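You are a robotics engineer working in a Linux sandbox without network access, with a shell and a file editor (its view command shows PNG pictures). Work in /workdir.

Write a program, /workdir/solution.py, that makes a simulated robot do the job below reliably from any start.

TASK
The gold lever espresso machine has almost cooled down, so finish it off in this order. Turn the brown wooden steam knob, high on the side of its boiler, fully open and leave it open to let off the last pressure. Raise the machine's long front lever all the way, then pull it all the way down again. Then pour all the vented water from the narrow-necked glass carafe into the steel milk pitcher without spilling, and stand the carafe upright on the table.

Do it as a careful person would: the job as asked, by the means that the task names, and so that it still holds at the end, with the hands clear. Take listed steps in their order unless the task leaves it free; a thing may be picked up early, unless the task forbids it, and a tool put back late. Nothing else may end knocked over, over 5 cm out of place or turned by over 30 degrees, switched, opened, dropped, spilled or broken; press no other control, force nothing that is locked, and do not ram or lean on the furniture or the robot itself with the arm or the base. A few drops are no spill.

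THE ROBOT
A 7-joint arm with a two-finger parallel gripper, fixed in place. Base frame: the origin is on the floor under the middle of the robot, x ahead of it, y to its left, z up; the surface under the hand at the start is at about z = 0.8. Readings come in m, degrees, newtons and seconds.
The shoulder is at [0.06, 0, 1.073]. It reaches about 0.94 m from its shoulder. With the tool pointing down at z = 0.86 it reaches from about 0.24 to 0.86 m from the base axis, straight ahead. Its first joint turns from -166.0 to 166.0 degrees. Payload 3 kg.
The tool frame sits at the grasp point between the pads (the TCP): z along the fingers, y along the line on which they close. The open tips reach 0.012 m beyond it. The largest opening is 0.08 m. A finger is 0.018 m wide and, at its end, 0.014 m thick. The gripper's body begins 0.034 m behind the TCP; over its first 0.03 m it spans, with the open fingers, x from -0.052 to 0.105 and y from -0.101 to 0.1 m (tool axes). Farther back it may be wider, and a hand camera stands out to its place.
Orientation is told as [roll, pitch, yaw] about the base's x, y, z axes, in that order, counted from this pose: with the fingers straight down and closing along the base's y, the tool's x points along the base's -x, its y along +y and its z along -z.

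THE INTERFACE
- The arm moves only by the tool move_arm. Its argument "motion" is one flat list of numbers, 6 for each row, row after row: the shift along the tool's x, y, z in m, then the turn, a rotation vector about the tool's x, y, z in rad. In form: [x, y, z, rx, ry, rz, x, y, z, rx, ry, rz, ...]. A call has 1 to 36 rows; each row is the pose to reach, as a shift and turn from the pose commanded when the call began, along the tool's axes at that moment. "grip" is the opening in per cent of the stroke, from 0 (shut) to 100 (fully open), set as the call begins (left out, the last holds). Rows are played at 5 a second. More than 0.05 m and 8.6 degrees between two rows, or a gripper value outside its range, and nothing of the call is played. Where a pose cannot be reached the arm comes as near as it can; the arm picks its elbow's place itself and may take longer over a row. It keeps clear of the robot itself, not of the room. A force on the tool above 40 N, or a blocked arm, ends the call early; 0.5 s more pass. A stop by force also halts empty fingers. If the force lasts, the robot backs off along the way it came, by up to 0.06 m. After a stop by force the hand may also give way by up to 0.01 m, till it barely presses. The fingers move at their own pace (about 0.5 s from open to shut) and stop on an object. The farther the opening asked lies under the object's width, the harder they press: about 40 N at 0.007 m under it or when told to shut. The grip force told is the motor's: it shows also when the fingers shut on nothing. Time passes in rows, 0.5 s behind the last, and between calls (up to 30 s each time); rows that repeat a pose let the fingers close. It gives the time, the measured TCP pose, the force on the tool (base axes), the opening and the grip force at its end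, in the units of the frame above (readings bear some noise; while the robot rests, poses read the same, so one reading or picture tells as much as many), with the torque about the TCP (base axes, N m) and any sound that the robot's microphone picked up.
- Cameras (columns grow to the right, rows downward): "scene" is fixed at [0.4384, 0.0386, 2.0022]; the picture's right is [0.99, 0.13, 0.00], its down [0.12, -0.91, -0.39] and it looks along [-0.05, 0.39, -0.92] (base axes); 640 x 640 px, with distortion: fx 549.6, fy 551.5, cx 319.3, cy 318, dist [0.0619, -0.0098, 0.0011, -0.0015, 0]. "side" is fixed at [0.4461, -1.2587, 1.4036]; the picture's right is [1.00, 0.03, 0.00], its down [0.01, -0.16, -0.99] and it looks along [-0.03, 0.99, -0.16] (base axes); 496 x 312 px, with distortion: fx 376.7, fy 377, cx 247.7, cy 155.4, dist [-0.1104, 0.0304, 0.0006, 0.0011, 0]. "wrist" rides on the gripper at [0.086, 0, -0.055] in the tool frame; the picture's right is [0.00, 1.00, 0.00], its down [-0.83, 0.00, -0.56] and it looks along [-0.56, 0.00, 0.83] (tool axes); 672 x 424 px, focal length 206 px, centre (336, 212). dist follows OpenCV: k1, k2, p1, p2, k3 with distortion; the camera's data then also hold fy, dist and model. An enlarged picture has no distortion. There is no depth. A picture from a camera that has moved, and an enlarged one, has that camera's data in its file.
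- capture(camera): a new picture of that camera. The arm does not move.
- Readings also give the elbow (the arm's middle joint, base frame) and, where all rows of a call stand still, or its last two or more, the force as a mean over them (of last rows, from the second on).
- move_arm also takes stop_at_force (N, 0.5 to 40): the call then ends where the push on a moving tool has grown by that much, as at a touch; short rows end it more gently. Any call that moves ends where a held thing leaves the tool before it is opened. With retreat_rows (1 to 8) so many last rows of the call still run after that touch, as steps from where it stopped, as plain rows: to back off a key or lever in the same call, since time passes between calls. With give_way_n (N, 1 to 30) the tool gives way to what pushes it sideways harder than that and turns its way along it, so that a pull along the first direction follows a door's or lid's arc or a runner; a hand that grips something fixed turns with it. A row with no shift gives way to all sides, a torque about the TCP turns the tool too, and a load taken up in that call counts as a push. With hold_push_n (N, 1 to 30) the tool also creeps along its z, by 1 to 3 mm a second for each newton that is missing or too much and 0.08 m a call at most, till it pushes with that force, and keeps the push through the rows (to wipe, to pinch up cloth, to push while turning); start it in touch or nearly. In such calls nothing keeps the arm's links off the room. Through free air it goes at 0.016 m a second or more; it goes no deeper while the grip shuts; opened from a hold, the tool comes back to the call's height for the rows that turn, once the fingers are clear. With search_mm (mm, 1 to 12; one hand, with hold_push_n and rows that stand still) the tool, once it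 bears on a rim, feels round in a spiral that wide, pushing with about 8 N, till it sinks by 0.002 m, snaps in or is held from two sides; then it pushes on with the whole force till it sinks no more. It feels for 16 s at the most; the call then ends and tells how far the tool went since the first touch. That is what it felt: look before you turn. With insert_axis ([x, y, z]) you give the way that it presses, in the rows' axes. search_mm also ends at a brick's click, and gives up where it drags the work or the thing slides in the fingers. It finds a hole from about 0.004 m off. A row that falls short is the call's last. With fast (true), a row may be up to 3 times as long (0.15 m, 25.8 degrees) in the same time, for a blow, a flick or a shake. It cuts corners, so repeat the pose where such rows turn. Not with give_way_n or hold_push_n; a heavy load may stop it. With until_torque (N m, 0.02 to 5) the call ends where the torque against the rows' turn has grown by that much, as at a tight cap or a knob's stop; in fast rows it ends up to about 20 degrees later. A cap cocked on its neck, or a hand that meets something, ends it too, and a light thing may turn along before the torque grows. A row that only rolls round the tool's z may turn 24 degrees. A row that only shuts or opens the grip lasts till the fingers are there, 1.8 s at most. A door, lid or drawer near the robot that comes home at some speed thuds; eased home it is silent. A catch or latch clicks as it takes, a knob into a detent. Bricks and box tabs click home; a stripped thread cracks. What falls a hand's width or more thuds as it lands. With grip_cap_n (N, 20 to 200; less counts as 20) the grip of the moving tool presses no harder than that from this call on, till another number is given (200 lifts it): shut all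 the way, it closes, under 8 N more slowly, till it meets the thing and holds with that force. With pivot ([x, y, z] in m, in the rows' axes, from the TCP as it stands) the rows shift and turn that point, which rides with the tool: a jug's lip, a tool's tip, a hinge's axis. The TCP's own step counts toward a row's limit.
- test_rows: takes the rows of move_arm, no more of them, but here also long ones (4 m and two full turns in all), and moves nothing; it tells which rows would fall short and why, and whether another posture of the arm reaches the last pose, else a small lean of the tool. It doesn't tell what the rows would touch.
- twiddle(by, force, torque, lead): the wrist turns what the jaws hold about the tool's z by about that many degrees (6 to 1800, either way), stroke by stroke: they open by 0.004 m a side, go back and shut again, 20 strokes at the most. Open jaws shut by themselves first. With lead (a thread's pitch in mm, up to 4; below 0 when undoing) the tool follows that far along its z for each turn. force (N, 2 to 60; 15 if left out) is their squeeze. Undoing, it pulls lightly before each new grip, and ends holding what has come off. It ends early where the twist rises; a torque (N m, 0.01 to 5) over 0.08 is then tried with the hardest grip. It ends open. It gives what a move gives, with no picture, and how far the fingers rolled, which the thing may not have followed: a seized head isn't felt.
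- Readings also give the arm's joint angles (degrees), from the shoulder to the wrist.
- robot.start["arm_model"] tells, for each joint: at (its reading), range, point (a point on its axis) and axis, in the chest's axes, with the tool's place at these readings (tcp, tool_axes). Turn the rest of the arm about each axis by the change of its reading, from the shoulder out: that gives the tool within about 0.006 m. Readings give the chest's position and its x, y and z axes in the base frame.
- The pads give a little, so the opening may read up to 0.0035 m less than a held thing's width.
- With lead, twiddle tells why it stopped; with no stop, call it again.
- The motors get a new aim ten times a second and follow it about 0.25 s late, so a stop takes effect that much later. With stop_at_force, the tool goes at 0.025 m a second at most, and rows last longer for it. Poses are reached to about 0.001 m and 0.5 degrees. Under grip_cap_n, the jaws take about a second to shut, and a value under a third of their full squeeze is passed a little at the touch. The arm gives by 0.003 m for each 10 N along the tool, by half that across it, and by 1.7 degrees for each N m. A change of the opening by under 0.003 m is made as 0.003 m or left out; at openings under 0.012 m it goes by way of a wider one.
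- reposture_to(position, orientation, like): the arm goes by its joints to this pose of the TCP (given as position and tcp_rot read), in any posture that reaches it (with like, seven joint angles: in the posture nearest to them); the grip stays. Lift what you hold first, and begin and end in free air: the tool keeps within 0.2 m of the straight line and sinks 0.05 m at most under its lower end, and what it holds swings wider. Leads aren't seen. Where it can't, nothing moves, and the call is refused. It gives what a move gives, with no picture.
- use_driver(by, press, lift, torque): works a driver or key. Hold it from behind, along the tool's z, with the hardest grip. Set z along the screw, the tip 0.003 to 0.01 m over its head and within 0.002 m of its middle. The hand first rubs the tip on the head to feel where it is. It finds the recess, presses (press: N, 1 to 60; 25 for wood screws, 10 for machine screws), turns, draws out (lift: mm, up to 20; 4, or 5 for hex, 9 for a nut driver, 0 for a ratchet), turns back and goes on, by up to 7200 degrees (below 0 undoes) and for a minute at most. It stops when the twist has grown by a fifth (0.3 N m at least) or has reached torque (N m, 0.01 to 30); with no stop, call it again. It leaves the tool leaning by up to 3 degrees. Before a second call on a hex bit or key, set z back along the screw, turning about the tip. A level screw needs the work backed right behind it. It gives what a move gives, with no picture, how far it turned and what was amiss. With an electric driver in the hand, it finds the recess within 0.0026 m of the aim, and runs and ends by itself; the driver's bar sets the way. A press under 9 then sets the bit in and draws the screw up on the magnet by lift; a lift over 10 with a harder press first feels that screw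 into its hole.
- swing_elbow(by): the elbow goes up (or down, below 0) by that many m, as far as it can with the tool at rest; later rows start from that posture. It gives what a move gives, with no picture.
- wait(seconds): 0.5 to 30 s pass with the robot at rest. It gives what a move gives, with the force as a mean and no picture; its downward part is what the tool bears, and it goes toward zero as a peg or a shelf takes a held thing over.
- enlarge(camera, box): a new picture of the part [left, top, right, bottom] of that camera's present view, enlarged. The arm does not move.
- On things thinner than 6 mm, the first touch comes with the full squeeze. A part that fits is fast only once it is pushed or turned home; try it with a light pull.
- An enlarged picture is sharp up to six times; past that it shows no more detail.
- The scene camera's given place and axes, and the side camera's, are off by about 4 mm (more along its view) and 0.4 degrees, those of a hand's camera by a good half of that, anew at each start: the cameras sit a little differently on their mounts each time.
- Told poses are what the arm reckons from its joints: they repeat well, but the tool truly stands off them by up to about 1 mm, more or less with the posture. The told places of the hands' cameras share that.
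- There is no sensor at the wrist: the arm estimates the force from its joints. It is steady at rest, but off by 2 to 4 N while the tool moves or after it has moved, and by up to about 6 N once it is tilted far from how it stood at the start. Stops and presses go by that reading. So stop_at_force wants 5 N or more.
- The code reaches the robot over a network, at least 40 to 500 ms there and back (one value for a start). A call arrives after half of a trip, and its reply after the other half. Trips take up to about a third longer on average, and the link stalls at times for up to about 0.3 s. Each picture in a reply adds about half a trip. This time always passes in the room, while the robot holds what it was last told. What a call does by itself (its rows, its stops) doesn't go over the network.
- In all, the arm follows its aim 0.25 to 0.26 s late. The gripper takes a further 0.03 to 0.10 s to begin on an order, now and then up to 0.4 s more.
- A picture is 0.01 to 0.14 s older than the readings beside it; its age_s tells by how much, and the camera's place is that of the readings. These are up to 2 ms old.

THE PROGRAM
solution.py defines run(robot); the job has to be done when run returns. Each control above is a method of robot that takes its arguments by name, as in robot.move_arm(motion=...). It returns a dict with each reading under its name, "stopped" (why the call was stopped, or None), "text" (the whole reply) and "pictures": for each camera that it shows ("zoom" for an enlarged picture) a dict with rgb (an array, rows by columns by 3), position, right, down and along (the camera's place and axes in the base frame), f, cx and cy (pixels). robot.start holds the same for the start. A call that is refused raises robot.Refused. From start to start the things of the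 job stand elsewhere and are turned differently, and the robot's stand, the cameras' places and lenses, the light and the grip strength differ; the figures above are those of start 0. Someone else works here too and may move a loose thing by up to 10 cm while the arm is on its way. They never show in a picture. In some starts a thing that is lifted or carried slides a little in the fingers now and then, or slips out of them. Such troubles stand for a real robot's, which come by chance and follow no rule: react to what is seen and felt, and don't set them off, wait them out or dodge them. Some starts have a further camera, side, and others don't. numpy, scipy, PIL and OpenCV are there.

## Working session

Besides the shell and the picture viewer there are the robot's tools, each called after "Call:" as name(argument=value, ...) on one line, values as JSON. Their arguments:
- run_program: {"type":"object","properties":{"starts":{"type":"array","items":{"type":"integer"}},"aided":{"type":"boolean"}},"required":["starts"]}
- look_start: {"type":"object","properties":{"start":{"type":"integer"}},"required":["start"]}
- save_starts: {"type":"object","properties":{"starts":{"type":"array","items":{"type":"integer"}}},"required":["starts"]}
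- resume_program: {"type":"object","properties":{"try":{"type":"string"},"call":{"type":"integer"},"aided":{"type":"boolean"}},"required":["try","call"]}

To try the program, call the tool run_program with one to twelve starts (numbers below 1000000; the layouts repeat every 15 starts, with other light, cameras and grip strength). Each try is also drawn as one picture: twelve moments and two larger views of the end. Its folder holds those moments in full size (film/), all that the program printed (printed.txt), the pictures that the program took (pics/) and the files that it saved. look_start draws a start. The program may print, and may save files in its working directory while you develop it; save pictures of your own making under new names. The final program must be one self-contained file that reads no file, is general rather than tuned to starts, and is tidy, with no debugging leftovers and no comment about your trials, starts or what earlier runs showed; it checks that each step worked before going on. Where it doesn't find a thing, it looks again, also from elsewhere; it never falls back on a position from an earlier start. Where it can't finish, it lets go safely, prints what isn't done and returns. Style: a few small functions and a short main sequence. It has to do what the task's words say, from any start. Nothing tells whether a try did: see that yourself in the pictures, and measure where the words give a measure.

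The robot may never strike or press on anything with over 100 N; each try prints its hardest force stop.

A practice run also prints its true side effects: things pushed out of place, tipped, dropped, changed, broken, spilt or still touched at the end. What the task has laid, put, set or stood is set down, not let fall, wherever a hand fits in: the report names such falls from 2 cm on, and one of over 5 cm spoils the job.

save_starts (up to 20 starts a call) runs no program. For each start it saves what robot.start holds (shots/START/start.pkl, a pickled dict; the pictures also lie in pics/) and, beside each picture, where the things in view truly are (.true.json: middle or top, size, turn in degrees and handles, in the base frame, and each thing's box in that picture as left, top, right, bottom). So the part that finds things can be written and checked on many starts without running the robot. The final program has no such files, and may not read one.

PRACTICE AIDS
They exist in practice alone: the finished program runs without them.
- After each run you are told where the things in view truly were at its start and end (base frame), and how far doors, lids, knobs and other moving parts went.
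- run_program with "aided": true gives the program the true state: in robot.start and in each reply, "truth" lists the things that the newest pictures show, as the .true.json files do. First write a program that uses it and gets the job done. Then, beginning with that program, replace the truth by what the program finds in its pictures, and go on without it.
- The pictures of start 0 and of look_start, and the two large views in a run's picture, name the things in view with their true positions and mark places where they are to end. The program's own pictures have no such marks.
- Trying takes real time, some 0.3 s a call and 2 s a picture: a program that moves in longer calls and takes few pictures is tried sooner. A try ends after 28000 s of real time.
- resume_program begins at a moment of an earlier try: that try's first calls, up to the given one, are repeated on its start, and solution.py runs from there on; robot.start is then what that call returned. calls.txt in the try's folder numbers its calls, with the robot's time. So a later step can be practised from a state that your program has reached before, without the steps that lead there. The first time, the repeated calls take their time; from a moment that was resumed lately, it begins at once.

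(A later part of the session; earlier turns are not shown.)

View /workdir/dev/a.png

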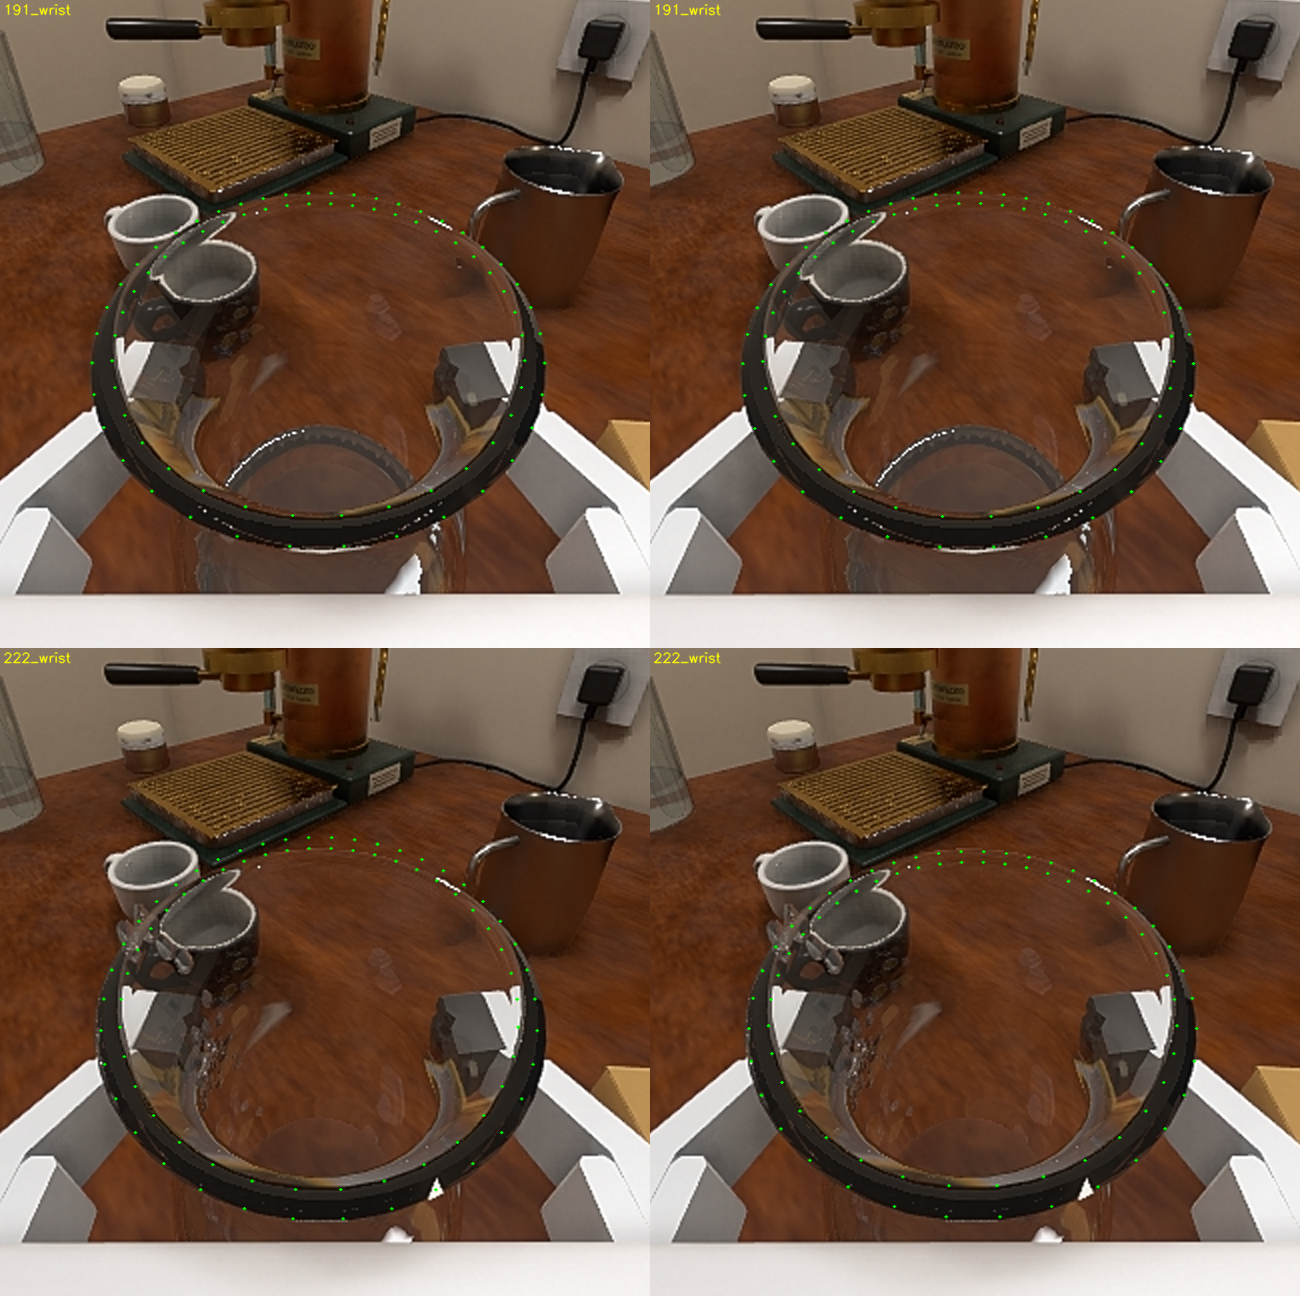

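```bash
cd /workdir; ls; cat build.sh; wc -l src/*; cat src/a_head.py src/b_vision.py
```

```text
build.sh
data
dev
old
pics
runs
shots
solution.py
src
start0
cd /workdir; cat src/a_head.py src/b_vision.py src/c_arm.py src/d_task.py "$@" > solution.py; python -m pyflakes solution.py 2>/dev/null; python -c "import ast;ast.parse(open('solution.py').read())"
  136 src/a_head.py
  176 src/b_vision.py
  314 src/c_arm.py
  304 src/d_task.py
  930 total
"""Vent the lever espresso machine, work its lever, and pour the carafe into the milk pitcher.

Poses are 4 x 4 matrices in the base frame; lengths are in m and angles in degrees, joint angles in rad.
"""
import warnings
from collections import namedtuple

import cv2
import numpy as np
from scipy import ndimage
from scipy.spatial.transform import Rotation

X, Y, Z = np.eye(3)
TABLE, REACH, CELL, TRIES = 0.8, 1.15, 0.005, 4
TOOL_DOWN = np.diag([-1.0, 1.0, -1.0])
CAMERA_PLACE, CAMERA_SIGHT = np.array([0.086, 0, -0.055]), np.array([-0.563, 0, 0.8265])

# The machine in its own frame: origin on the table under the boiler, lever along -x, knob along -y.
# Its bulk is given as capsules: two ends and a radius.
MACHINE_TOP = 0.32
KNOB, KNOB_WIDTH, KNOB_TRAVEL, KNOB_LOBE = np.array([0, -0.121, 0.228]), 0.039, 120, 60
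LEVER_PIVOT = np.array([-0.091, 0, 0.278])
LEVER_DROOP, LEVER_TRAVEL, LEVER_HOLD, HANDLE_WIDTH = 8, 62, 0.297, 0.03
LEVER_BULK = [((-0.09, 0, 0.278), (-0.40, 0, 0.236), 0.018)]
KNOB_BULK = [((0, -0.05, 0.228), (0, -0.115, 0.228), 0.024),         # valve and knob
             ((-0.01, -0.08, 0.21), (-0.067, -0.138, 0.191), 0.008),  # steam wand
             ((-0.067, -0.138, 0.191), (-0.083, -0.148, 0.118), 0.006)]
BODY_BULK = [((0, 0, 0.03), (0, 0, 0.255), 0.064),                   # boiler
             ((-0.12, 0, 0.16), (-0.12, 0, 0.25), 0.045),            # group head
             ((-0.12, 0, 0.15), (-0.218, 0.117, 0.142), 0.014),      # portafilter
             ((-0.008, 0.097, 0.2), (-0.008, 0.097, 0.305), 0.035),  # gauge
             ((0.05, 0, -0.06), (-0.2, 0, -0.06), 0.14)]             # base and drip tray

# The vessels, each with its origin on the table under its axis. The carafe's bulk is given as balls.
CARAFE_RIM, CARAFE_BELLY, CARAFE_TOP, NECK, NECK_WIDTH = 0.0355, 0.042, 0.14, 0.106, 0.061
CARAFE_BULK = np.array(
    [(0, 0, z, r) for z, r in ((0.04, CARAFE_BELLY), (0.06, 0.04), (0.085, 0.035), (0.11, 0.03))]
    + [(r * np.cos(a), r * np.sin(a), z, s) for a in np.arange(12) * np.pi / 6
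       for r, z, s in ((0.033, 0.137, 0.004), (0.027, 0.011, 0.012))])
PITCHER_RIM, PITCHER_TOP, PITCHER_WITH_HANDLE = 0.0363, 0.095, 0.076
CLUTTER_TOP, FIRST_LIFT, CARRY_HEIGHT, LIP_GAP = 0.09, 0.03, 0.15, 0.008

# The carafe's tilts on the way to a pour: from FIRST_LOOK on, the hand's camera shows the pitcher.
TILTS, FIRST_LOOK = np.array([0, 10, 20, 30, 40, 50, 58, 66, 74, 82, 90, 98, 107, 116, 125]), 5

# The robot's own column and post as capsules, and the hand as balls (x, y, z, radius) in the tool frame.
ROBOT_BULK = [((0.06, 0, 0.7), (0.06, 0, 1.09), 0.11), ((-0.16, 0.18, 0.7), (-0.16, 0.18, 1.6), 0.04)]
HAND_BULK = np.array(
    [(0, y, -0.055, 0.024) for y in np.linspace(-0.08, 0.08, 7)]
    + [(0, y, -0.088, 0.03) for y in (-0.07, 0, 0.075)]
    + [(0, s * y, z, 0.013) for s in (-1, 1) for y, z in ((0.036, 0.003), (0.046, -0.02))]
    + [(-0.038, 0, -0.063, 0.021), (0.092, 0, -0.066, 0.022), (0, -0.06, -0.128, 0.036)]
    + [(0, 0, z, 0.048) for z in (-0.14, -0.19, -0.24)])
NO_LOAD = np.zeros((0, 4))


class Trouble(Exception):
    """A step did not work."""


def require(holds, trouble):
    if not holds:
        raise Trouble(trouble)


# ---------------------------------------------------------------- geometry

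def unit(v):
    return np.asarray(v, float) / np.linalg.norm(v, axis=-1, keepdims=True)


def pose(place=(0, 0, 0), axes=np.eye(3)):
    place, axes = np.asarray(place, float), np.asarray(axes, float)
    out = np.zeros(np.broadcast_shapes(place.shape[:-1], axes.shape[:-2]) + (4, 4))
    out[..., :3, :3], out[..., :3, 3], out[..., 3, 3] = axes, place, 1
    return out


def turn(axis, degrees):
    vectors = np.multiply.outer(np.radians(degrees), unit(axis))
    return pose(axes=Rotation.from_rotvec(vectors.reshape(-1, 3)).as_matrix().reshape(vectors.shape + (3,)))


def facing(z, x):
    """The orientation with this z axis and its x axis as near as can be to x."""
    y = unit(np.cross(z, x))
    return pose(axes=np.column_stack([np.cross(y, unit(z)), y, unit(z)]))


def carried(frames, points):
    """Points given in a frame (or in each of many frames), in the base frame."""
    points = np.asarray(points, float)
    if points.ndim == 1:
        return frames[..., :3, :3] @ points + frames[..., :3, 3]
    return points @ np.swapaxes(frames[..., :3, :3], -1, -2) + frames[..., None, :3, 3]


def within(frame, points):
    """Points given in the base frame, in another frame."""
    return carried(np.linalg.inv(frame), points)


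def distance(first, second):
    return np.linalg.norm(first[:3, 3] - second[:3, 3])


def bearing(vectors):
    return np.degrees(np.arctan2(vectors[..., 1], vectors[..., 0]))


def line(start, end, step=0.04, angle=7.0):
    """Poses from just after start to end, at most step and angle apart."""
    spin = Rotation.from_matrix(end[:3, :3] @ start[:3, :3].T)
    count = max(1, int(np.ceil(max(distance(start, end) / step, np.degrees(spin.magnitude()) / angle))))
    parts = np.arange(1, count + 1)[:, None] / count
    axes = Rotation.from_rotvec(parts * spin.as_rotvec()).as_matrix() @ start[:3, :3]
    return list(pose(start[:3, 3] + parts * (end - start)[:3, 3], axes))


def table_grid(around, reach, step):
    steps = np.arange(-reach, reach, step)
    x, y = np.meshgrid(around[0] + steps, around[1] + steps)
    return np.stack([x, y, np.full_like(x, TABLE)], -1)


def capsule_gap(points, start, end, radius):
    start, span = np.asarray(start), np.subtract(end, start)
    along = np.clip((points - start) @ span / (span @ span), 0, 1)
    return np.linalg.norm(points - start - along[..., None] * span, axis=-1) - radius


def column_gap(aside, above):
    """Distance from an upright column, for points that far outside its outline and over its top."""
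    return np.hypot(np.maximum(aside, 0), np.maximum(above, 0)) + np.minimum(np.maximum(aside, above), 0)


# ---------------------------------------------------------------- pictures

class View:
    """A picture with its camera and a map of its edges' directions."""

    def __init__(self, camera, picture, offset):
        self.camera, self.picture, self.rgb, self.maps = camera, picture, picture["rgb"], {}
        self.axes = Rotation.from_matrix(np.transpose([picture[key] for key in ("right", "down", "along")])).as_matrix()
        self.eye = picture["position"] + offset

    def pixels(self, points):
        """Where points of the base frame show, as column + 1j * row."""
        x, y, z = np.moveaxis((points - self.eye) @ self.axes, -1, 0)
        flat = (x + 1j * y) / np.maximum(z, 1e-3)
        if "dist" in self.picture:
            k1, k2, p1, p2, _ = self.picture["dist"]
            square, skew = np.minimum(np.abs(flat) ** 2, 2), p2 + 1j * p1
            flat = flat * (1 + k1 * square + k2 * square ** 2 + 2 * (flat * skew.conjugate()).real) + skew * square
        column = self.picture["cx"] - 0.5 + self.picture["f"] * flat.real
        return column + 1j * (self.picture["cy"] - 0.5 + self.picture.get("fy", self.picture["f"]) * flat.imag)

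    def shows(self, points):
        pixels, (rows, columns) = self.pixels(points), self.rgb.shape[:2]
        return (pixels.real > 0) & (pixels.real < columns - 1) & (pixels.imag > 0) & (pixels.imag < rows - 1)

    def scale(self, point):
        """Pixels for each metre at a point."""
        return self.picture["f"] / max(0.02, (point - self.eye) @ self.axes[:, 2])

    def sifted(self, sift, point):
        """The same view with its picture passed through a sift, which is told how wide a thin line is at point."""
        width = 2 * int(np.ceil(min(0.0025 * self.scale(point), 12))) + 1
        rgb = sift(self.rgb, cv2.getStructuringElement(cv2.MORPH_ELLIPSE, (width, width)))
        return View(self.camera, dict(self.picture, position=self.eye, rgb=rgb), 0)

    def edges(self, blur):
        """For each pixel, its edge's doubled direction as a vector of length 0 (no edge) to 1."""
        if not self.maps:
            image = cv2.GaussianBlur(np.sqrt(self.rgb.astype(np.float32) + 8), (0, 0), 0.8)
            across, down = (cv2.Sobel(image, -1, *order, scale=1 / 8) for order in ((1, 0), (0, 1)))
            energy = (across ** 2 + down ** 2).sum(-1)
            doubled = np.stack([(down ** 2 - across ** 2).sum(-1), -2 * (across * down).sum(-1)], -1)
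            self.maps["sharp"] = doubled / (energy + max(0.02, 12 * np.median(energy)))[..., None]
        level = round(2 * np.log2(np.clip(blur, 0.7, 23)))
        if level not in self.maps:
            self.maps[level] = cv2.GaussianBlur(self.maps["sharp"], (0, 0), 2 ** (level / 2))
        return self.maps[level]

    def match(self, frames, outline, blur):
        """For each frame, how well an outline given in it lies on the edges (0 to 1), within blur pixels."""
        start, end = (self.pixels(carried(frames, outline[:, i])) for i in (0, 1))
        found, way = sample(self.edges(blur), (start + end) / 2), end - start + 1e-9
        return ((found[..., 0] + 1j * found[..., 1]) * way.conj() / way).real.mean(-1)


def sample(image, pixels):
    """An image's values at pixels; zero outside it."""
    flat = np.resize(pixels.astype(np.complex64).ravel(), (pixels.size // 1024 + 1, 1024))
    values = cv2.remap(image, flat.view(np.float32).reshape(-1, 1024, 2), None, cv2.INTER_LINEAR)
    return values.reshape((-1,) + image.shape[2:])[:pixels.size].reshape(pixels.shape + image.shape[2:])


def everything(rgb, _):
    return rgb


def dark_lines(rgb, brush):
    brightness = np.log(rgb[..., :2].sum(-1, dtype=np.float32) + 20)
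    return np.dstack([200 * cv2.morphologyEx(brightness, cv2.MORPH_BLACKHAT, brush)] * 3)


def grey_patches(rgb, brush):
    red, _, blue = cv2.split(cv2.GaussianBlur(rgb.astype(np.float32), (0, 0), 0.7) + 8)
    return np.dstack([255 * cv2.morphologyEx(np.minimum(blue / red, 1), cv2.MORPH_OPEN, brush)] * 3)


def fit(view, shape, guess, spread, blur):
    """The frame near guess in which a shape lies best on the view's edges, and how well it does.

    spread tells how far the guess may be off, along and about its own axes; blur is the first tolerance in m.
    """
    def frames(moves):
        moves = moves * spread
        return guess @ pose(moves[:, :3], Rotation.from_rotvec(moves[:, 3:], degrees=True).as_matrix())

    outline = shape(within(guess, view.eye))
    blur = blur * view.scale(carried(guess, outline.mean((0, 1))))
    random, best, cover = np.random.default_rng(0), np.zeros(6), np.diag(np.sign(spread))
    for step in range(14):
        moves = np.vstack([best, random.multivariate_normal(best, cover, 160 if step else 640)])
        scores = view.match(frames(moves), outline, blur * 0.75 ** step)
        order = np.argsort(-scores * (1 - 0.002 * (moves ** 2).sum(1)))[:20]
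        best = moves[order[0]]
        cover = 0.15 * cover + 0.85 * (moves[order] - best).T @ (moves[order] - best) / len(order)
    return frames(best[None])[0], scores[order[0]]


# ---------------------------------------------------------------- shapes
# A shape gives, for a camera's place in its frame, its outline as short pieces (pairs of points).

def pieces(corners, step=1.0):
    corners = np.asarray(corners, float)
    points = np.vstack([np.linspace(a, b, int(np.ceil(np.linalg.norm(b - a) / step)) + 1)[:-1]
                        for a, b in zip(corners, corners[1:])] + [corners[-1]])
    return np.stack([points[:-1], points[1:]], 1)


def ring(radius, height, count=40):
    """A level ring; radius is one number, or count + 1 of them from -180 to 180 degrees."""
    angles = np.linspace(-np.pi, np.pi, count + 1)
    return pieces(np.column_stack([radius * np.cos(angles), radius * np.sin(angles), np.full(count + 1, height)]))


def rod(start, end, radii, eye, step):
    """Both sides of a round rod."""
    ends = np.array([start, end], float)
    aside = np.outer(radii, unit(np.cross(ends[1] - ends[0], eye - ends[0])))
    return np.vstack([pieces(ends + aside, step), pieces(ends - aside, step)])


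def finger_shape(_):
    """The open fingers and the palm's edge, in the tool frame."""
    edges = [[(8.8, 39.8, 8.7), (8.8, 54.5, 9.3), (8.8, 54.7, -5.6), (9.8, 66.2, -22.7), (10.5, 65.3, -33.9)],
             [(8.8, 49.5, 9.3), (8.8, 49.1, -6.1), (-8.8, 49.1, -5.6), (-9.5, 56.3, -21.3)],
             [(8.8, 39.9, -6.1), (8.8, 49.1, -6.1), (9.8, 58, -22.7)], [(18, 0, -35.9), (18, 30, -35.9)]]
    finger = np.vstack([pieces(corners, 3) for corners in edges]) / 1000
    return np.vstack([finger, finger * (1, -1, 1)])


def lever_shape(eye):
    """The lever's rod and wooden handle, along -x from its pivot."""
    return np.vstack([rod((-0.11, 0, 0), (-0.214, 0, 0), (0.0055, 0.0055), eye, 0.01),
                      rod((-0.216, 0, 0), (-0.312, 0, 0), (0.0098, 0.0145), eye, 0.006)])


def machine_shape(eye):
    """The lowered lever, the drip tray's grate, the base, the boiler with its dome, and the valve."""
    lever = pose(LEVER_PIVOT) @ turn(Y, -LEVER_DROOP)
    grate = [(-0.068, -0.09, 0.033), (-0.242, -0.09, 0.029), (-0.242, 0.09, 0.029), (-0.068, 0.09, 0.033)]
    foot = [(-0.06, -0.098, 0.008), (-0.248, -0.098, 0.008), (-0.248, 0.098, 0.008), (-0.06, 0.098, 0.008)]
    return np.vstack([carried(lever, lever_shape(within(lever, eye)))[::2],
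                      pieces(grate + grate[:1], 0.015), pieces(foot, 0.025), ring(0.058, 0.245, 24),
                      pieces([(0.06, -0.1, 0.04), (-0.05, -0.1, 0.04)], 0.02), ring(0.019, 0.308, 8),
                      rod((0, 0, 0.06), (0, 0, 0.23), (0.055, 0.055), eye, 0.025),
                      rod((0, -0.06, 0.228), (0, -0.1, 0.228), (0.007, 0.007), eye, 0.01)])


def knob_shape(eye):
    """The six-lobed knob on its y axis: the inner edge of the flanks that show, and the outer edge of the rest."""
    edge = carried(turn(X, 90), ring(0.0197 + 0.0018 * np.cos(np.linspace(0, 12 * np.pi, 97)), 0, 96))
    shows = (np.cross(Y, edge[:, 1] - edge[:, 0]) * (eye - edge[:, 0])).sum(1) > 0
    return edge + np.where(shows, 0.008, -0.0057)[:, None, None] * Y


def carafe_shape(eye):
    """Both sides of the carafe's rounded rim, which shows as a dark line."""
    rim = ring(0.0347, CARAFE_TOP - 0.0005)
    aside = 0.0013 * unit(np.cross(rim[:, 1] - rim[:, 0], eye - rim.mean(1)))[:, None]
    return np.vstack([rim + aside, rim - aside])


def pitcher_shape(eye):
    """The pitcher's rim with its spout along x, and the top of its handle."""
    spout = 0.0105 * np.exp(-(np.linspace(-180, 180, 61) / 13.7) ** 2)
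    return np.vstack([ring(PITCHER_RIM + spout, PITCHER_TOP, 60),
                      rod((-0.039, 0, 0.085), (-0.064, 0, 0.085), (0.0035, 0.0035), eye, 0.004)])


# A thing on the table: its shape, the sift that brings it out, the point and width to enlarge,
# the steps of the search for it, and the least match that counts.
Thing = namedtuple("Thing", "name shape sift middle size step yaw_step least")
MACHINE = Thing("espresso machine", machine_shape, everything, (-0.17, 0, 0.15), 0.6, 0.02, 6, 0.33)
CARAFE = Thing("carafe", carafe_shape, dark_lines, CARAFE_TOP * Z, 0.16, 0.005, 360, 0.35)
PITCHER = Thing("milk pitcher", pitcher_shape, grey_patches, PITCHER_TOP * Z, 0.18, 0.006, 30, 0.6)
```

```bash
cd /workdir; cat src/c_arm.py
```

```text
# ---------------------------------------------------------------- the arm

class Arm:
    """The robot's controls in terms of poses, its cameras, and a model of its joints."""

    def __init__(self, robot):
        self.robot, self.reading, self.mount = robot, robot.start, np.zeros(3)
        self.aim = self.measured()
        model = robot.start["arm_model"]
        chest = pose(robot.start["chest position"], np.transpose(robot.start["chest axes"]))
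        self.rest = np.radians(model["at"])
        self.low, self.high = np.radians(model["range"]).T
        self.points, self.axes = carried(chest, model["point"]), unit(model["axis"]) @ chest[:3, :3].T
        self.tool = chest @ pose(model["tcp"], Rotation.from_matrix(np.transpose(model["tool_axes"])).as_matrix())

    def measured(self):
        axes = Rotation.from_euler("xyz", self.reading["tcp_rot"], degrees=True).as_matrix()
        return pose(self.reading["position"], axes @ TOOL_DOWN)

    def joints(self):
        return np.radians(self.reading["joint angles"])

    def play(self, poses, **options):
        """Play poses as rows; returns why they were cut short, or None."""
        for first in range(0, len(poses), 36):
            rows = np.linalg.inv(self.aim) @ np.array(poses[first:first + 36])
            motion = np.hstack([rows[:, :3, 3], Rotation.from_matrix(rows[:, :3, :3]).as_rotvec()])
            self.reading = self.robot.move_arm(motion=motion.ravel().tolist(), **options)
            self.aim = self.aim @ rows[-1]
            if self.reading["stopped"] or "out of reach" in self.reading["text"]:
                self.aim = self.measured()
                return self.reading["stopped"] or "out of reach"
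        return None

    def go(self, *waypoints, step=0.04, angle=7.0, **options):
        """Move through free air along straight lines, and make sure that the tool arrives."""
        poses = [self.aim]
        for waypoint in waypoints:
            poses += line(poses[-1], waypoint, step, angle)
        stopped = self.play(poses[1:], **options)
        if not stopped and distance(self.aim, self.measured()) > 0.003:
            self.aim = self.measured()
            stopped = self.play(line(self.aim, poses[-1], step, angle), **options)
        require(not stopped, f"the arm was stopped ({stopped})")
        require(distance(self.aim, self.measured()) < 0.006, "the arm fell short")

    def feel(self, poses):
        """Step through poses that lie close together until something pushes back; tells whether it did."""
        way, pushes = unit((poses[-1] - poses[0])[:3, 3]), []
        for goal in poses:
            stopped = self.play(line(self.aim, goal) + [goal] * 2)
            pushes.append(-way @ self.reading["ft_force"])
            if stopped or pushes[-1] - min(pushes) > 6:
                return True
        return False

    def grip(self, opening):
        self.play([self.aim] * 5, grip=opening)

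    def holds(self, width):
        """Whether the fingers press on something of about that width."""
        return self.reading["finger_force"] > 10 and abs(self.reading["width"] - width) < 0.01

    def back_off(self, opening, length):
        """Open the fingers and draw the hand straight back."""
        self.grip(opening)
        self.play(line(self.aim, self.aim @ pose(-length * Z), 0.02))

    def swing(self, goal):
        """Go to a posture along the straight line in joint space."""
        start = self.joints()
        count = int(np.ceil(np.abs(goal - start).max() / np.radians(60)))
        for posture in np.linspace(start, goal, count + 1)[1:]:
            tool = self.forward(posture[None])[0][0]
            with warnings.catch_warnings():
                warnings.simplefilter("ignore")  # in gimbal lock the angles are not unique, but still right
                angles = Rotation.from_matrix(tool[:3, :3] @ TOOL_DOWN).as_euler("xyz", degrees=True)
            self.reading = self.robot.reposture_to(position=tool[:3, 3].tolist(), orientation=angles.tolist(),
                                                   like=np.degrees(posture).tolist())
            self.aim = self.measured() if self.reading["stopped"] else tool
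            require(not self.reading["stopped"], f"the arm was stopped ({self.reading['stopped']})")

    def view(self, camera, picture):
        return View(camera, picture, self.measured()[:3, :3] @ self.mount * (camera == "wrist"))

    def look(self, camera="wrist"):
        return self.view(camera, self.robot.capture(camera=camera)["pictures"][camera])

    def zoom(self, view, point, size):
        """An enlarged view of a field that wide around a point."""
        limits, pixel = np.array(view.rgb.shape[1::-1]), view.pixels(point)
        half = min(size * view.scale(point), limits.min()) / 2
        middle = np.clip([pixel.real, pixel.imag], half, limits - half)
        box = np.concatenate([middle - half, middle + half]).round().astype(int).tolist()
        return self.view(view.camera, self.robot.enlarge(camera=view.camera, box=box)["pictures"]["zoom"])

    def calibrate(self):
        """Find how far the hand's camera sits off its told place, from where it shows the open fingers."""
        self.grip(100)
        self.mount = np.zeros(3)
        fingers, score = fit(self.look(), finger_shape, self.measured(), [0.003] * 3 + [0] * 3, 0.002)
        require(score > 0.35, "the hand's camera does not show the fingers")
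        self.mount = -within(self.measured(), fingers[:3, 3])

    def forward(self, joints):
        """Tool poses, and the joints' points and axes, for many postures."""
        frame, points, axes = np.tile(np.eye(4), (len(joints), 1, 1)), [], []
        for point, axis, angles in zip(self.points, self.axes, np.degrees(joints - self.rest).T):
            points.append(carried(frame, point))
            axes.append(frame[:, :3, :3] @ axis)
            frame = frame @ (pose(point) @ turn(axis, angles) @ pose(-point))
        return frame @ self.tool, np.stack(points, 1), np.stack(axes, 1)

    def inverse(self, joints, goals, rounds):
        """Postures that bring the tool toward goals with the least joint motion, and what is left over."""
        for _ in range(rounds):
            tool, points, axes = self.forward(joints)
            spin = Rotation.from_matrix(goals[..., :3, :3] @ tool[:, :3, :3].transpose(0, 2, 1)).as_rotvec()
            error = np.hstack([goals[..., :3, 3] - tool[:, :3, 3], 0.3 * spin])
            rates = np.concatenate([np.cross(axes, tool[:, None, :3, 3] - points), 0.3 * axes], 2)
            damped = rates.transpose(0, 2, 1) @ rates + 3e-4 * np.eye(6)
            step = (rates @ np.linalg.solve(damped, error[..., None]))[..., 0]
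            step /= np.maximum(1, np.abs(step).max(1, keepdims=True) / 0.4)
            joints = np.clip(joints + step, self.low, self.high)
        return joints, np.linalg.norm(error, axis=1)

    def balls(self, joints, load=NO_LOAD):
        """Centres and radii of balls that cover the forearm, the hand and its load, for many postures."""
        tool, points, axes = self.forward(joints)
        elbow, wrist, forearm, side = points[:, 3], points[:, 4], axes[:, 4], axes[:, 5]
        links = [elbow, wrist - 0.26 * forearm, wrist - 0.13 * forearm + 0.06 * side, wrist, wrist + 0.075 * side]
        hand = np.vstack([HAND_BULK, load])
        centres = np.concatenate([np.stack(links, 1), carried(tool, hand[:, :3])], 1)
        return centres, np.concatenate([[0.09, 0.065, 0.06, 0.055, 0.057], hand[:, 3]])


# ---------------------------------------------------------------- planning

class Room:
    """What the arm has to keep clear of. Until the machine is found, that is everything below its top."""

    def __init__(self, machine, bulk=BODY_BULK + KNOB_BULK + LEVER_BULK):
        self.floor, self.capsules, self.pitcher, self.clutter = TABLE + MACHINE_TOP, ROBOT_BULK, None, None
        if machine is not None:
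            self.floor = TABLE
            self.capsules = ROBOT_BULK + [(carried(machine, a), carried(machine, b), r) for a, b, r in bulk]

    def cost(self, centres, radii):
        """For each posture, how much its balls crowd things; from 50 on it is ruled out."""
        height = centres[..., 2] - self.floor
        gap = (np.min([capsule_gap(centres, *capsule) for capsule in self.capsules], 0) - radii).min(-1)
        cost = shortfall(gap, 0.04) + 100 * (gap < 0.003) + 100 * shortfall((height - radii).min(-1), 0.025)
        if self.pitcher is not None:
            aside = np.linalg.norm(centres[..., :2] - self.pitcher[:2, 3], axis=-1) - PITCHER_WITH_HANDLE
            cost += 100 * shortfall((column_gap(aside, height - PITCHER_TOP) - radii).min(-1), 0.005)
        if self.clutter is not None:
            cells = np.clip(np.round((centres[..., :2] + REACH) / CELL).astype(int), 0, len(self.clutter) - 1)
            aside = self.clutter[cells[..., 1], cells[..., 0]]
            cost += shortfall((column_gap(aside, height - CLUTTER_TOP) - radii).min(-1), 0.02)
        return cost


def shortfall(value, wanted):
    return np.maximum(0, 1 - value / wanted) ** 2


def rehearse(arm, room, joints, paths, load=NO_LOAD):
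    """Follow many paths in the model, each from its posture; returns their costs and last postures."""
    joints = np.array(np.broadcast_to(joints, (len(paths), 7)))
    worst, effort = np.zeros(len(paths)), np.zeros(len(paths))
    for goals in np.swapaxes(paths, 0, 1):
        live = np.flatnonzero(worst < 50)
        if not len(live):
            break
        reached, error = arm.inverse(joints[live], goals[live], 4)
        margin = np.minimum(reached - arm.low, arm.high - reached).min(1)
        cost = room.cost(*arm.balls(reached, load)) + 5 * shortfall(margin, np.radians(15)) + 100 * (error > 0.002)
        worst[live] = np.maximum(worst[live], cost)
        effort[live] += 0.3 * ((reached - joints[live]) ** 2).sum(1)
        joints[live] = reached
    return np.where(worst < 50, worst + effort, np.inf), joints


def entries(arm, room, paths, tries):
    """Clear ways to get to the paths and follow them, best first: path number, first posture, cost, last posture."""
    which = np.repeat(np.arange(len(paths)), tries)
    seeds = np.random.default_rng(0).uniform(arm.low, arm.high, (len(which), 7))
    seeds[::3] = arm.joints() + 0.4 * (seeds[::3] - arm.joints())
    seeds[::tries] = arm.joints()
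    first, error = arm.inverse(seeds, paths[which, 0], 30)
    cost, last = rehearse(arm, room, first, paths[which])
    way = first - arm.joints()
    crowding = [room.cost(*arm.balls(arm.joints() + part * way)) for part in np.linspace(0.1, 1, 12)]
    cost += np.max(crowding, 0) + 0.1 * np.linalg.norm(way, axis=1) + 100 * (error > 0.001)
    order = np.argsort(cost)[:np.sum(cost < 50)]
    require(len(order), "the arm finds no clear way")
    return which[order], first[order], cost[order], last[order]


def begin(arm, room, paths):
    """Go to the start of the path that the arm can follow best, in the posture that suits it."""
    rise(arm)
    arm.swing(entries(arm, room, np.array(paths), 60)[1][0])


def rise(arm):
    """Take the hand straight up until it is above everything on the table."""
    centres, radii = arm.balls(arm.joints()[None])
    lowest = (centres[0, :, 2] - radii)[-len(HAND_BULK):].min()
    if lowest < TABLE + MACHINE_TOP:
        arm.play(line(arm.aim, pose((TABLE + MACHINE_TOP + 0.03 - lowest) * Z) @ arm.aim))


# ---------------------------------------------------------------- finding things

def candidates(view, thing, around, reach):
    """The likeliest frames of a thing that stands within reach of a place and is seen from above, best first."""
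    places = table_grid(around, reach, thing.step).reshape(-1, 3)
    places = places[np.linalg.norm((places - around)[:, :2], axis=1) < reach]
    middles = places + thing.middle[2] * Z
    places = places[view.shows(middles) & (unit(view.eye - middles) @ Z > 0.5)]
    if not len(places):
        return
    outline, yaws = thing.shape(np.array([-0.3, 0, 1.2]))[::2], np.arange(0, 360, thing.yaw_step)
    middle = np.median(places, 0) + thing.middle[2] * Z
    view, blur = view.sifted(thing.sift, middle), 0.35 * thing.step * view.scale(middle)
    scores = np.array([view.match(pose(places), carried(turn(Z, yaw), outline), blur) for yaw in yaws])
    for _ in range(4):
        yaw, place = np.unravel_index(scores.argmax(), scores.shape)
        yield pose(places[place]) @ turn(Z, yaws[yaw])
        scores[:, np.linalg.norm(places - places[place], axis=1) < 4 * thing.step] = -1


def settle(view, thing, guess):
    """The thing's frame near a guess, whichever way it is turned, and how well it matches."""
    view = view.sifted(thing.sift, carried(guess, thing.middle))
    spread, blur = [0.6 * thing.step] * 2 + [0, 0, 0, thing.yaw_step % 360 / 2], 0.35 * thing.step
    frame, _ = fit(view, thing.shape, guess, spread, blur)
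    turns = frame @ turn(Z, np.arange(0, 360, thing.yaw_step / 3))
    best = view.match(turns, thing.shape(within(frame, view.eye)), 3).argmax()
    return fit(view, thing.shape, turns[best], spread, blur)


def spot(arm, view, thing, around=np.zeros(3), reach=REACH):
    """The thing's frame, if the view shows it within reach of a place and an enlarged picture bears that out."""
    for guess in candidates(view, thing, around, reach):
        frame, score = settle(arm.zoom(view, carried(guess, thing.middle), thing.size), thing, guess)
        if score > thing.least:
            return frame
    return None


def see_again(view, thing, frame):
    """A thing's frame, shifted to where a close view shows it; it is trouble if it has been moved far."""
    guesses = [frame, *candidates(view, thing, frame[:3, 3], 0.12)]
    seen, score = max((settle(view, thing, guess) for guess in guesses), key=lambda found: found[1])
    require(score > 0.8 * thing.least and distance(seen, frame) < 0.02, f"the {thing.name} is not where it was")
    return pose(seen[:3, 3], frame[:3, :3])


def look_down(arm, room, target):
    """Bring the hand's camera high over a target, or as near to that as is easy, and look at it."""
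    outward = unit(target * (1, 1, 0))
    eye = np.clip(target @ outward, 0.42, 0.6) * outward + (TABLE + 0.54) * Z
    to_tool = facing(CAMERA_SIGHT, X).T @ pose(-CAMERA_PLACE)
    begin(arm, room, [[pose(eye) @ facing(target - eye, carried(turn(Z, roll), -outward)) @ to_tool]
                      for roll in range(0, 360, 45)])
    return arm.look()


def outlooks(arm, room):
    """Views of the table: the fixed camera's, then both cameras' with the hand at one place after another."""
    yield arm.look("scene")
    for swivel in (0, 40, -40, 80, -80):
        yield look_down(arm, room, carried(turn(Z, swivel), (0.65, 0, TABLE)))
        yield arm.look("scene")


def find(arm, room, thing):
    """A thing's frame, borne out by a look from above it, and both cameras' views with the hand there."""
    for view in outlooks(arm, room):
        rough = spot(arm, view, thing)
        if rough is not None:
            above = look_down(arm, room, carried(rough, thing.middle))
            frame = spot(arm, above, thing, rough[:3, 3], 0.13)
            if frame is not None:
                return frame, [above, arm.look("scene")]
    raise Trouble(f"the {thing.name} is nowhere to be seen")


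def bare_table(view, cells, near):
    """Which cells show in the colour that the table has at the near ones."""
    colours = np.log(sample(cv2.GaussianBlur(view.rgb, (0, 0), 0.8), view.pixels(cells)) + 10.0)
    shows = view.shows(cells)
    reddish = shows & near & (colours[..., 0] - colours[..., 1] > 0.4)
    if not reddish.any():
        return reddish
    off = colours - np.median(colours[reddish], 0)
    brighter = off.mean(-1)
    return shows & (np.linalg.norm(off - brighter[..., None], axis=-1) < 0.2) & (np.abs(brighter) < 0.7)


def clutter_map(views, carafe):
    """For each cell of the table, how far it is to the nearest thing but the carafe that may be in the hand's way."""
    cells = table_grid((0, 0), REACH, CELL) + 0.045 * Z
    aside = np.linalg.norm(cells[..., :2] - carafe[:2, 3], axis=-1)
    bare = np.any([bare_table(view, cells, aside < 0.3) for view in views], 0) | (aside < CARAFE_BELLY + 0.008)
    parts, _ = ndimage.label(ndimage.binary_opening(bare, iterations=2))
    table = parts == np.bincount(parts[parts > 0]).argmax()
    hull = cv2.convexHull(np.argwhere(table)[:, ::-1].astype(np.int32))
    inside = ndimage.binary_erosion(cv2.fillConvexPoly(np.zeros(bare.shape, np.uint8), hull, 1), iterations=2)
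    return CELL * ndimage.distance_transform_edt(~ndimage.binary_opening(inside & ~bare, np.ones((5, 5))))
```

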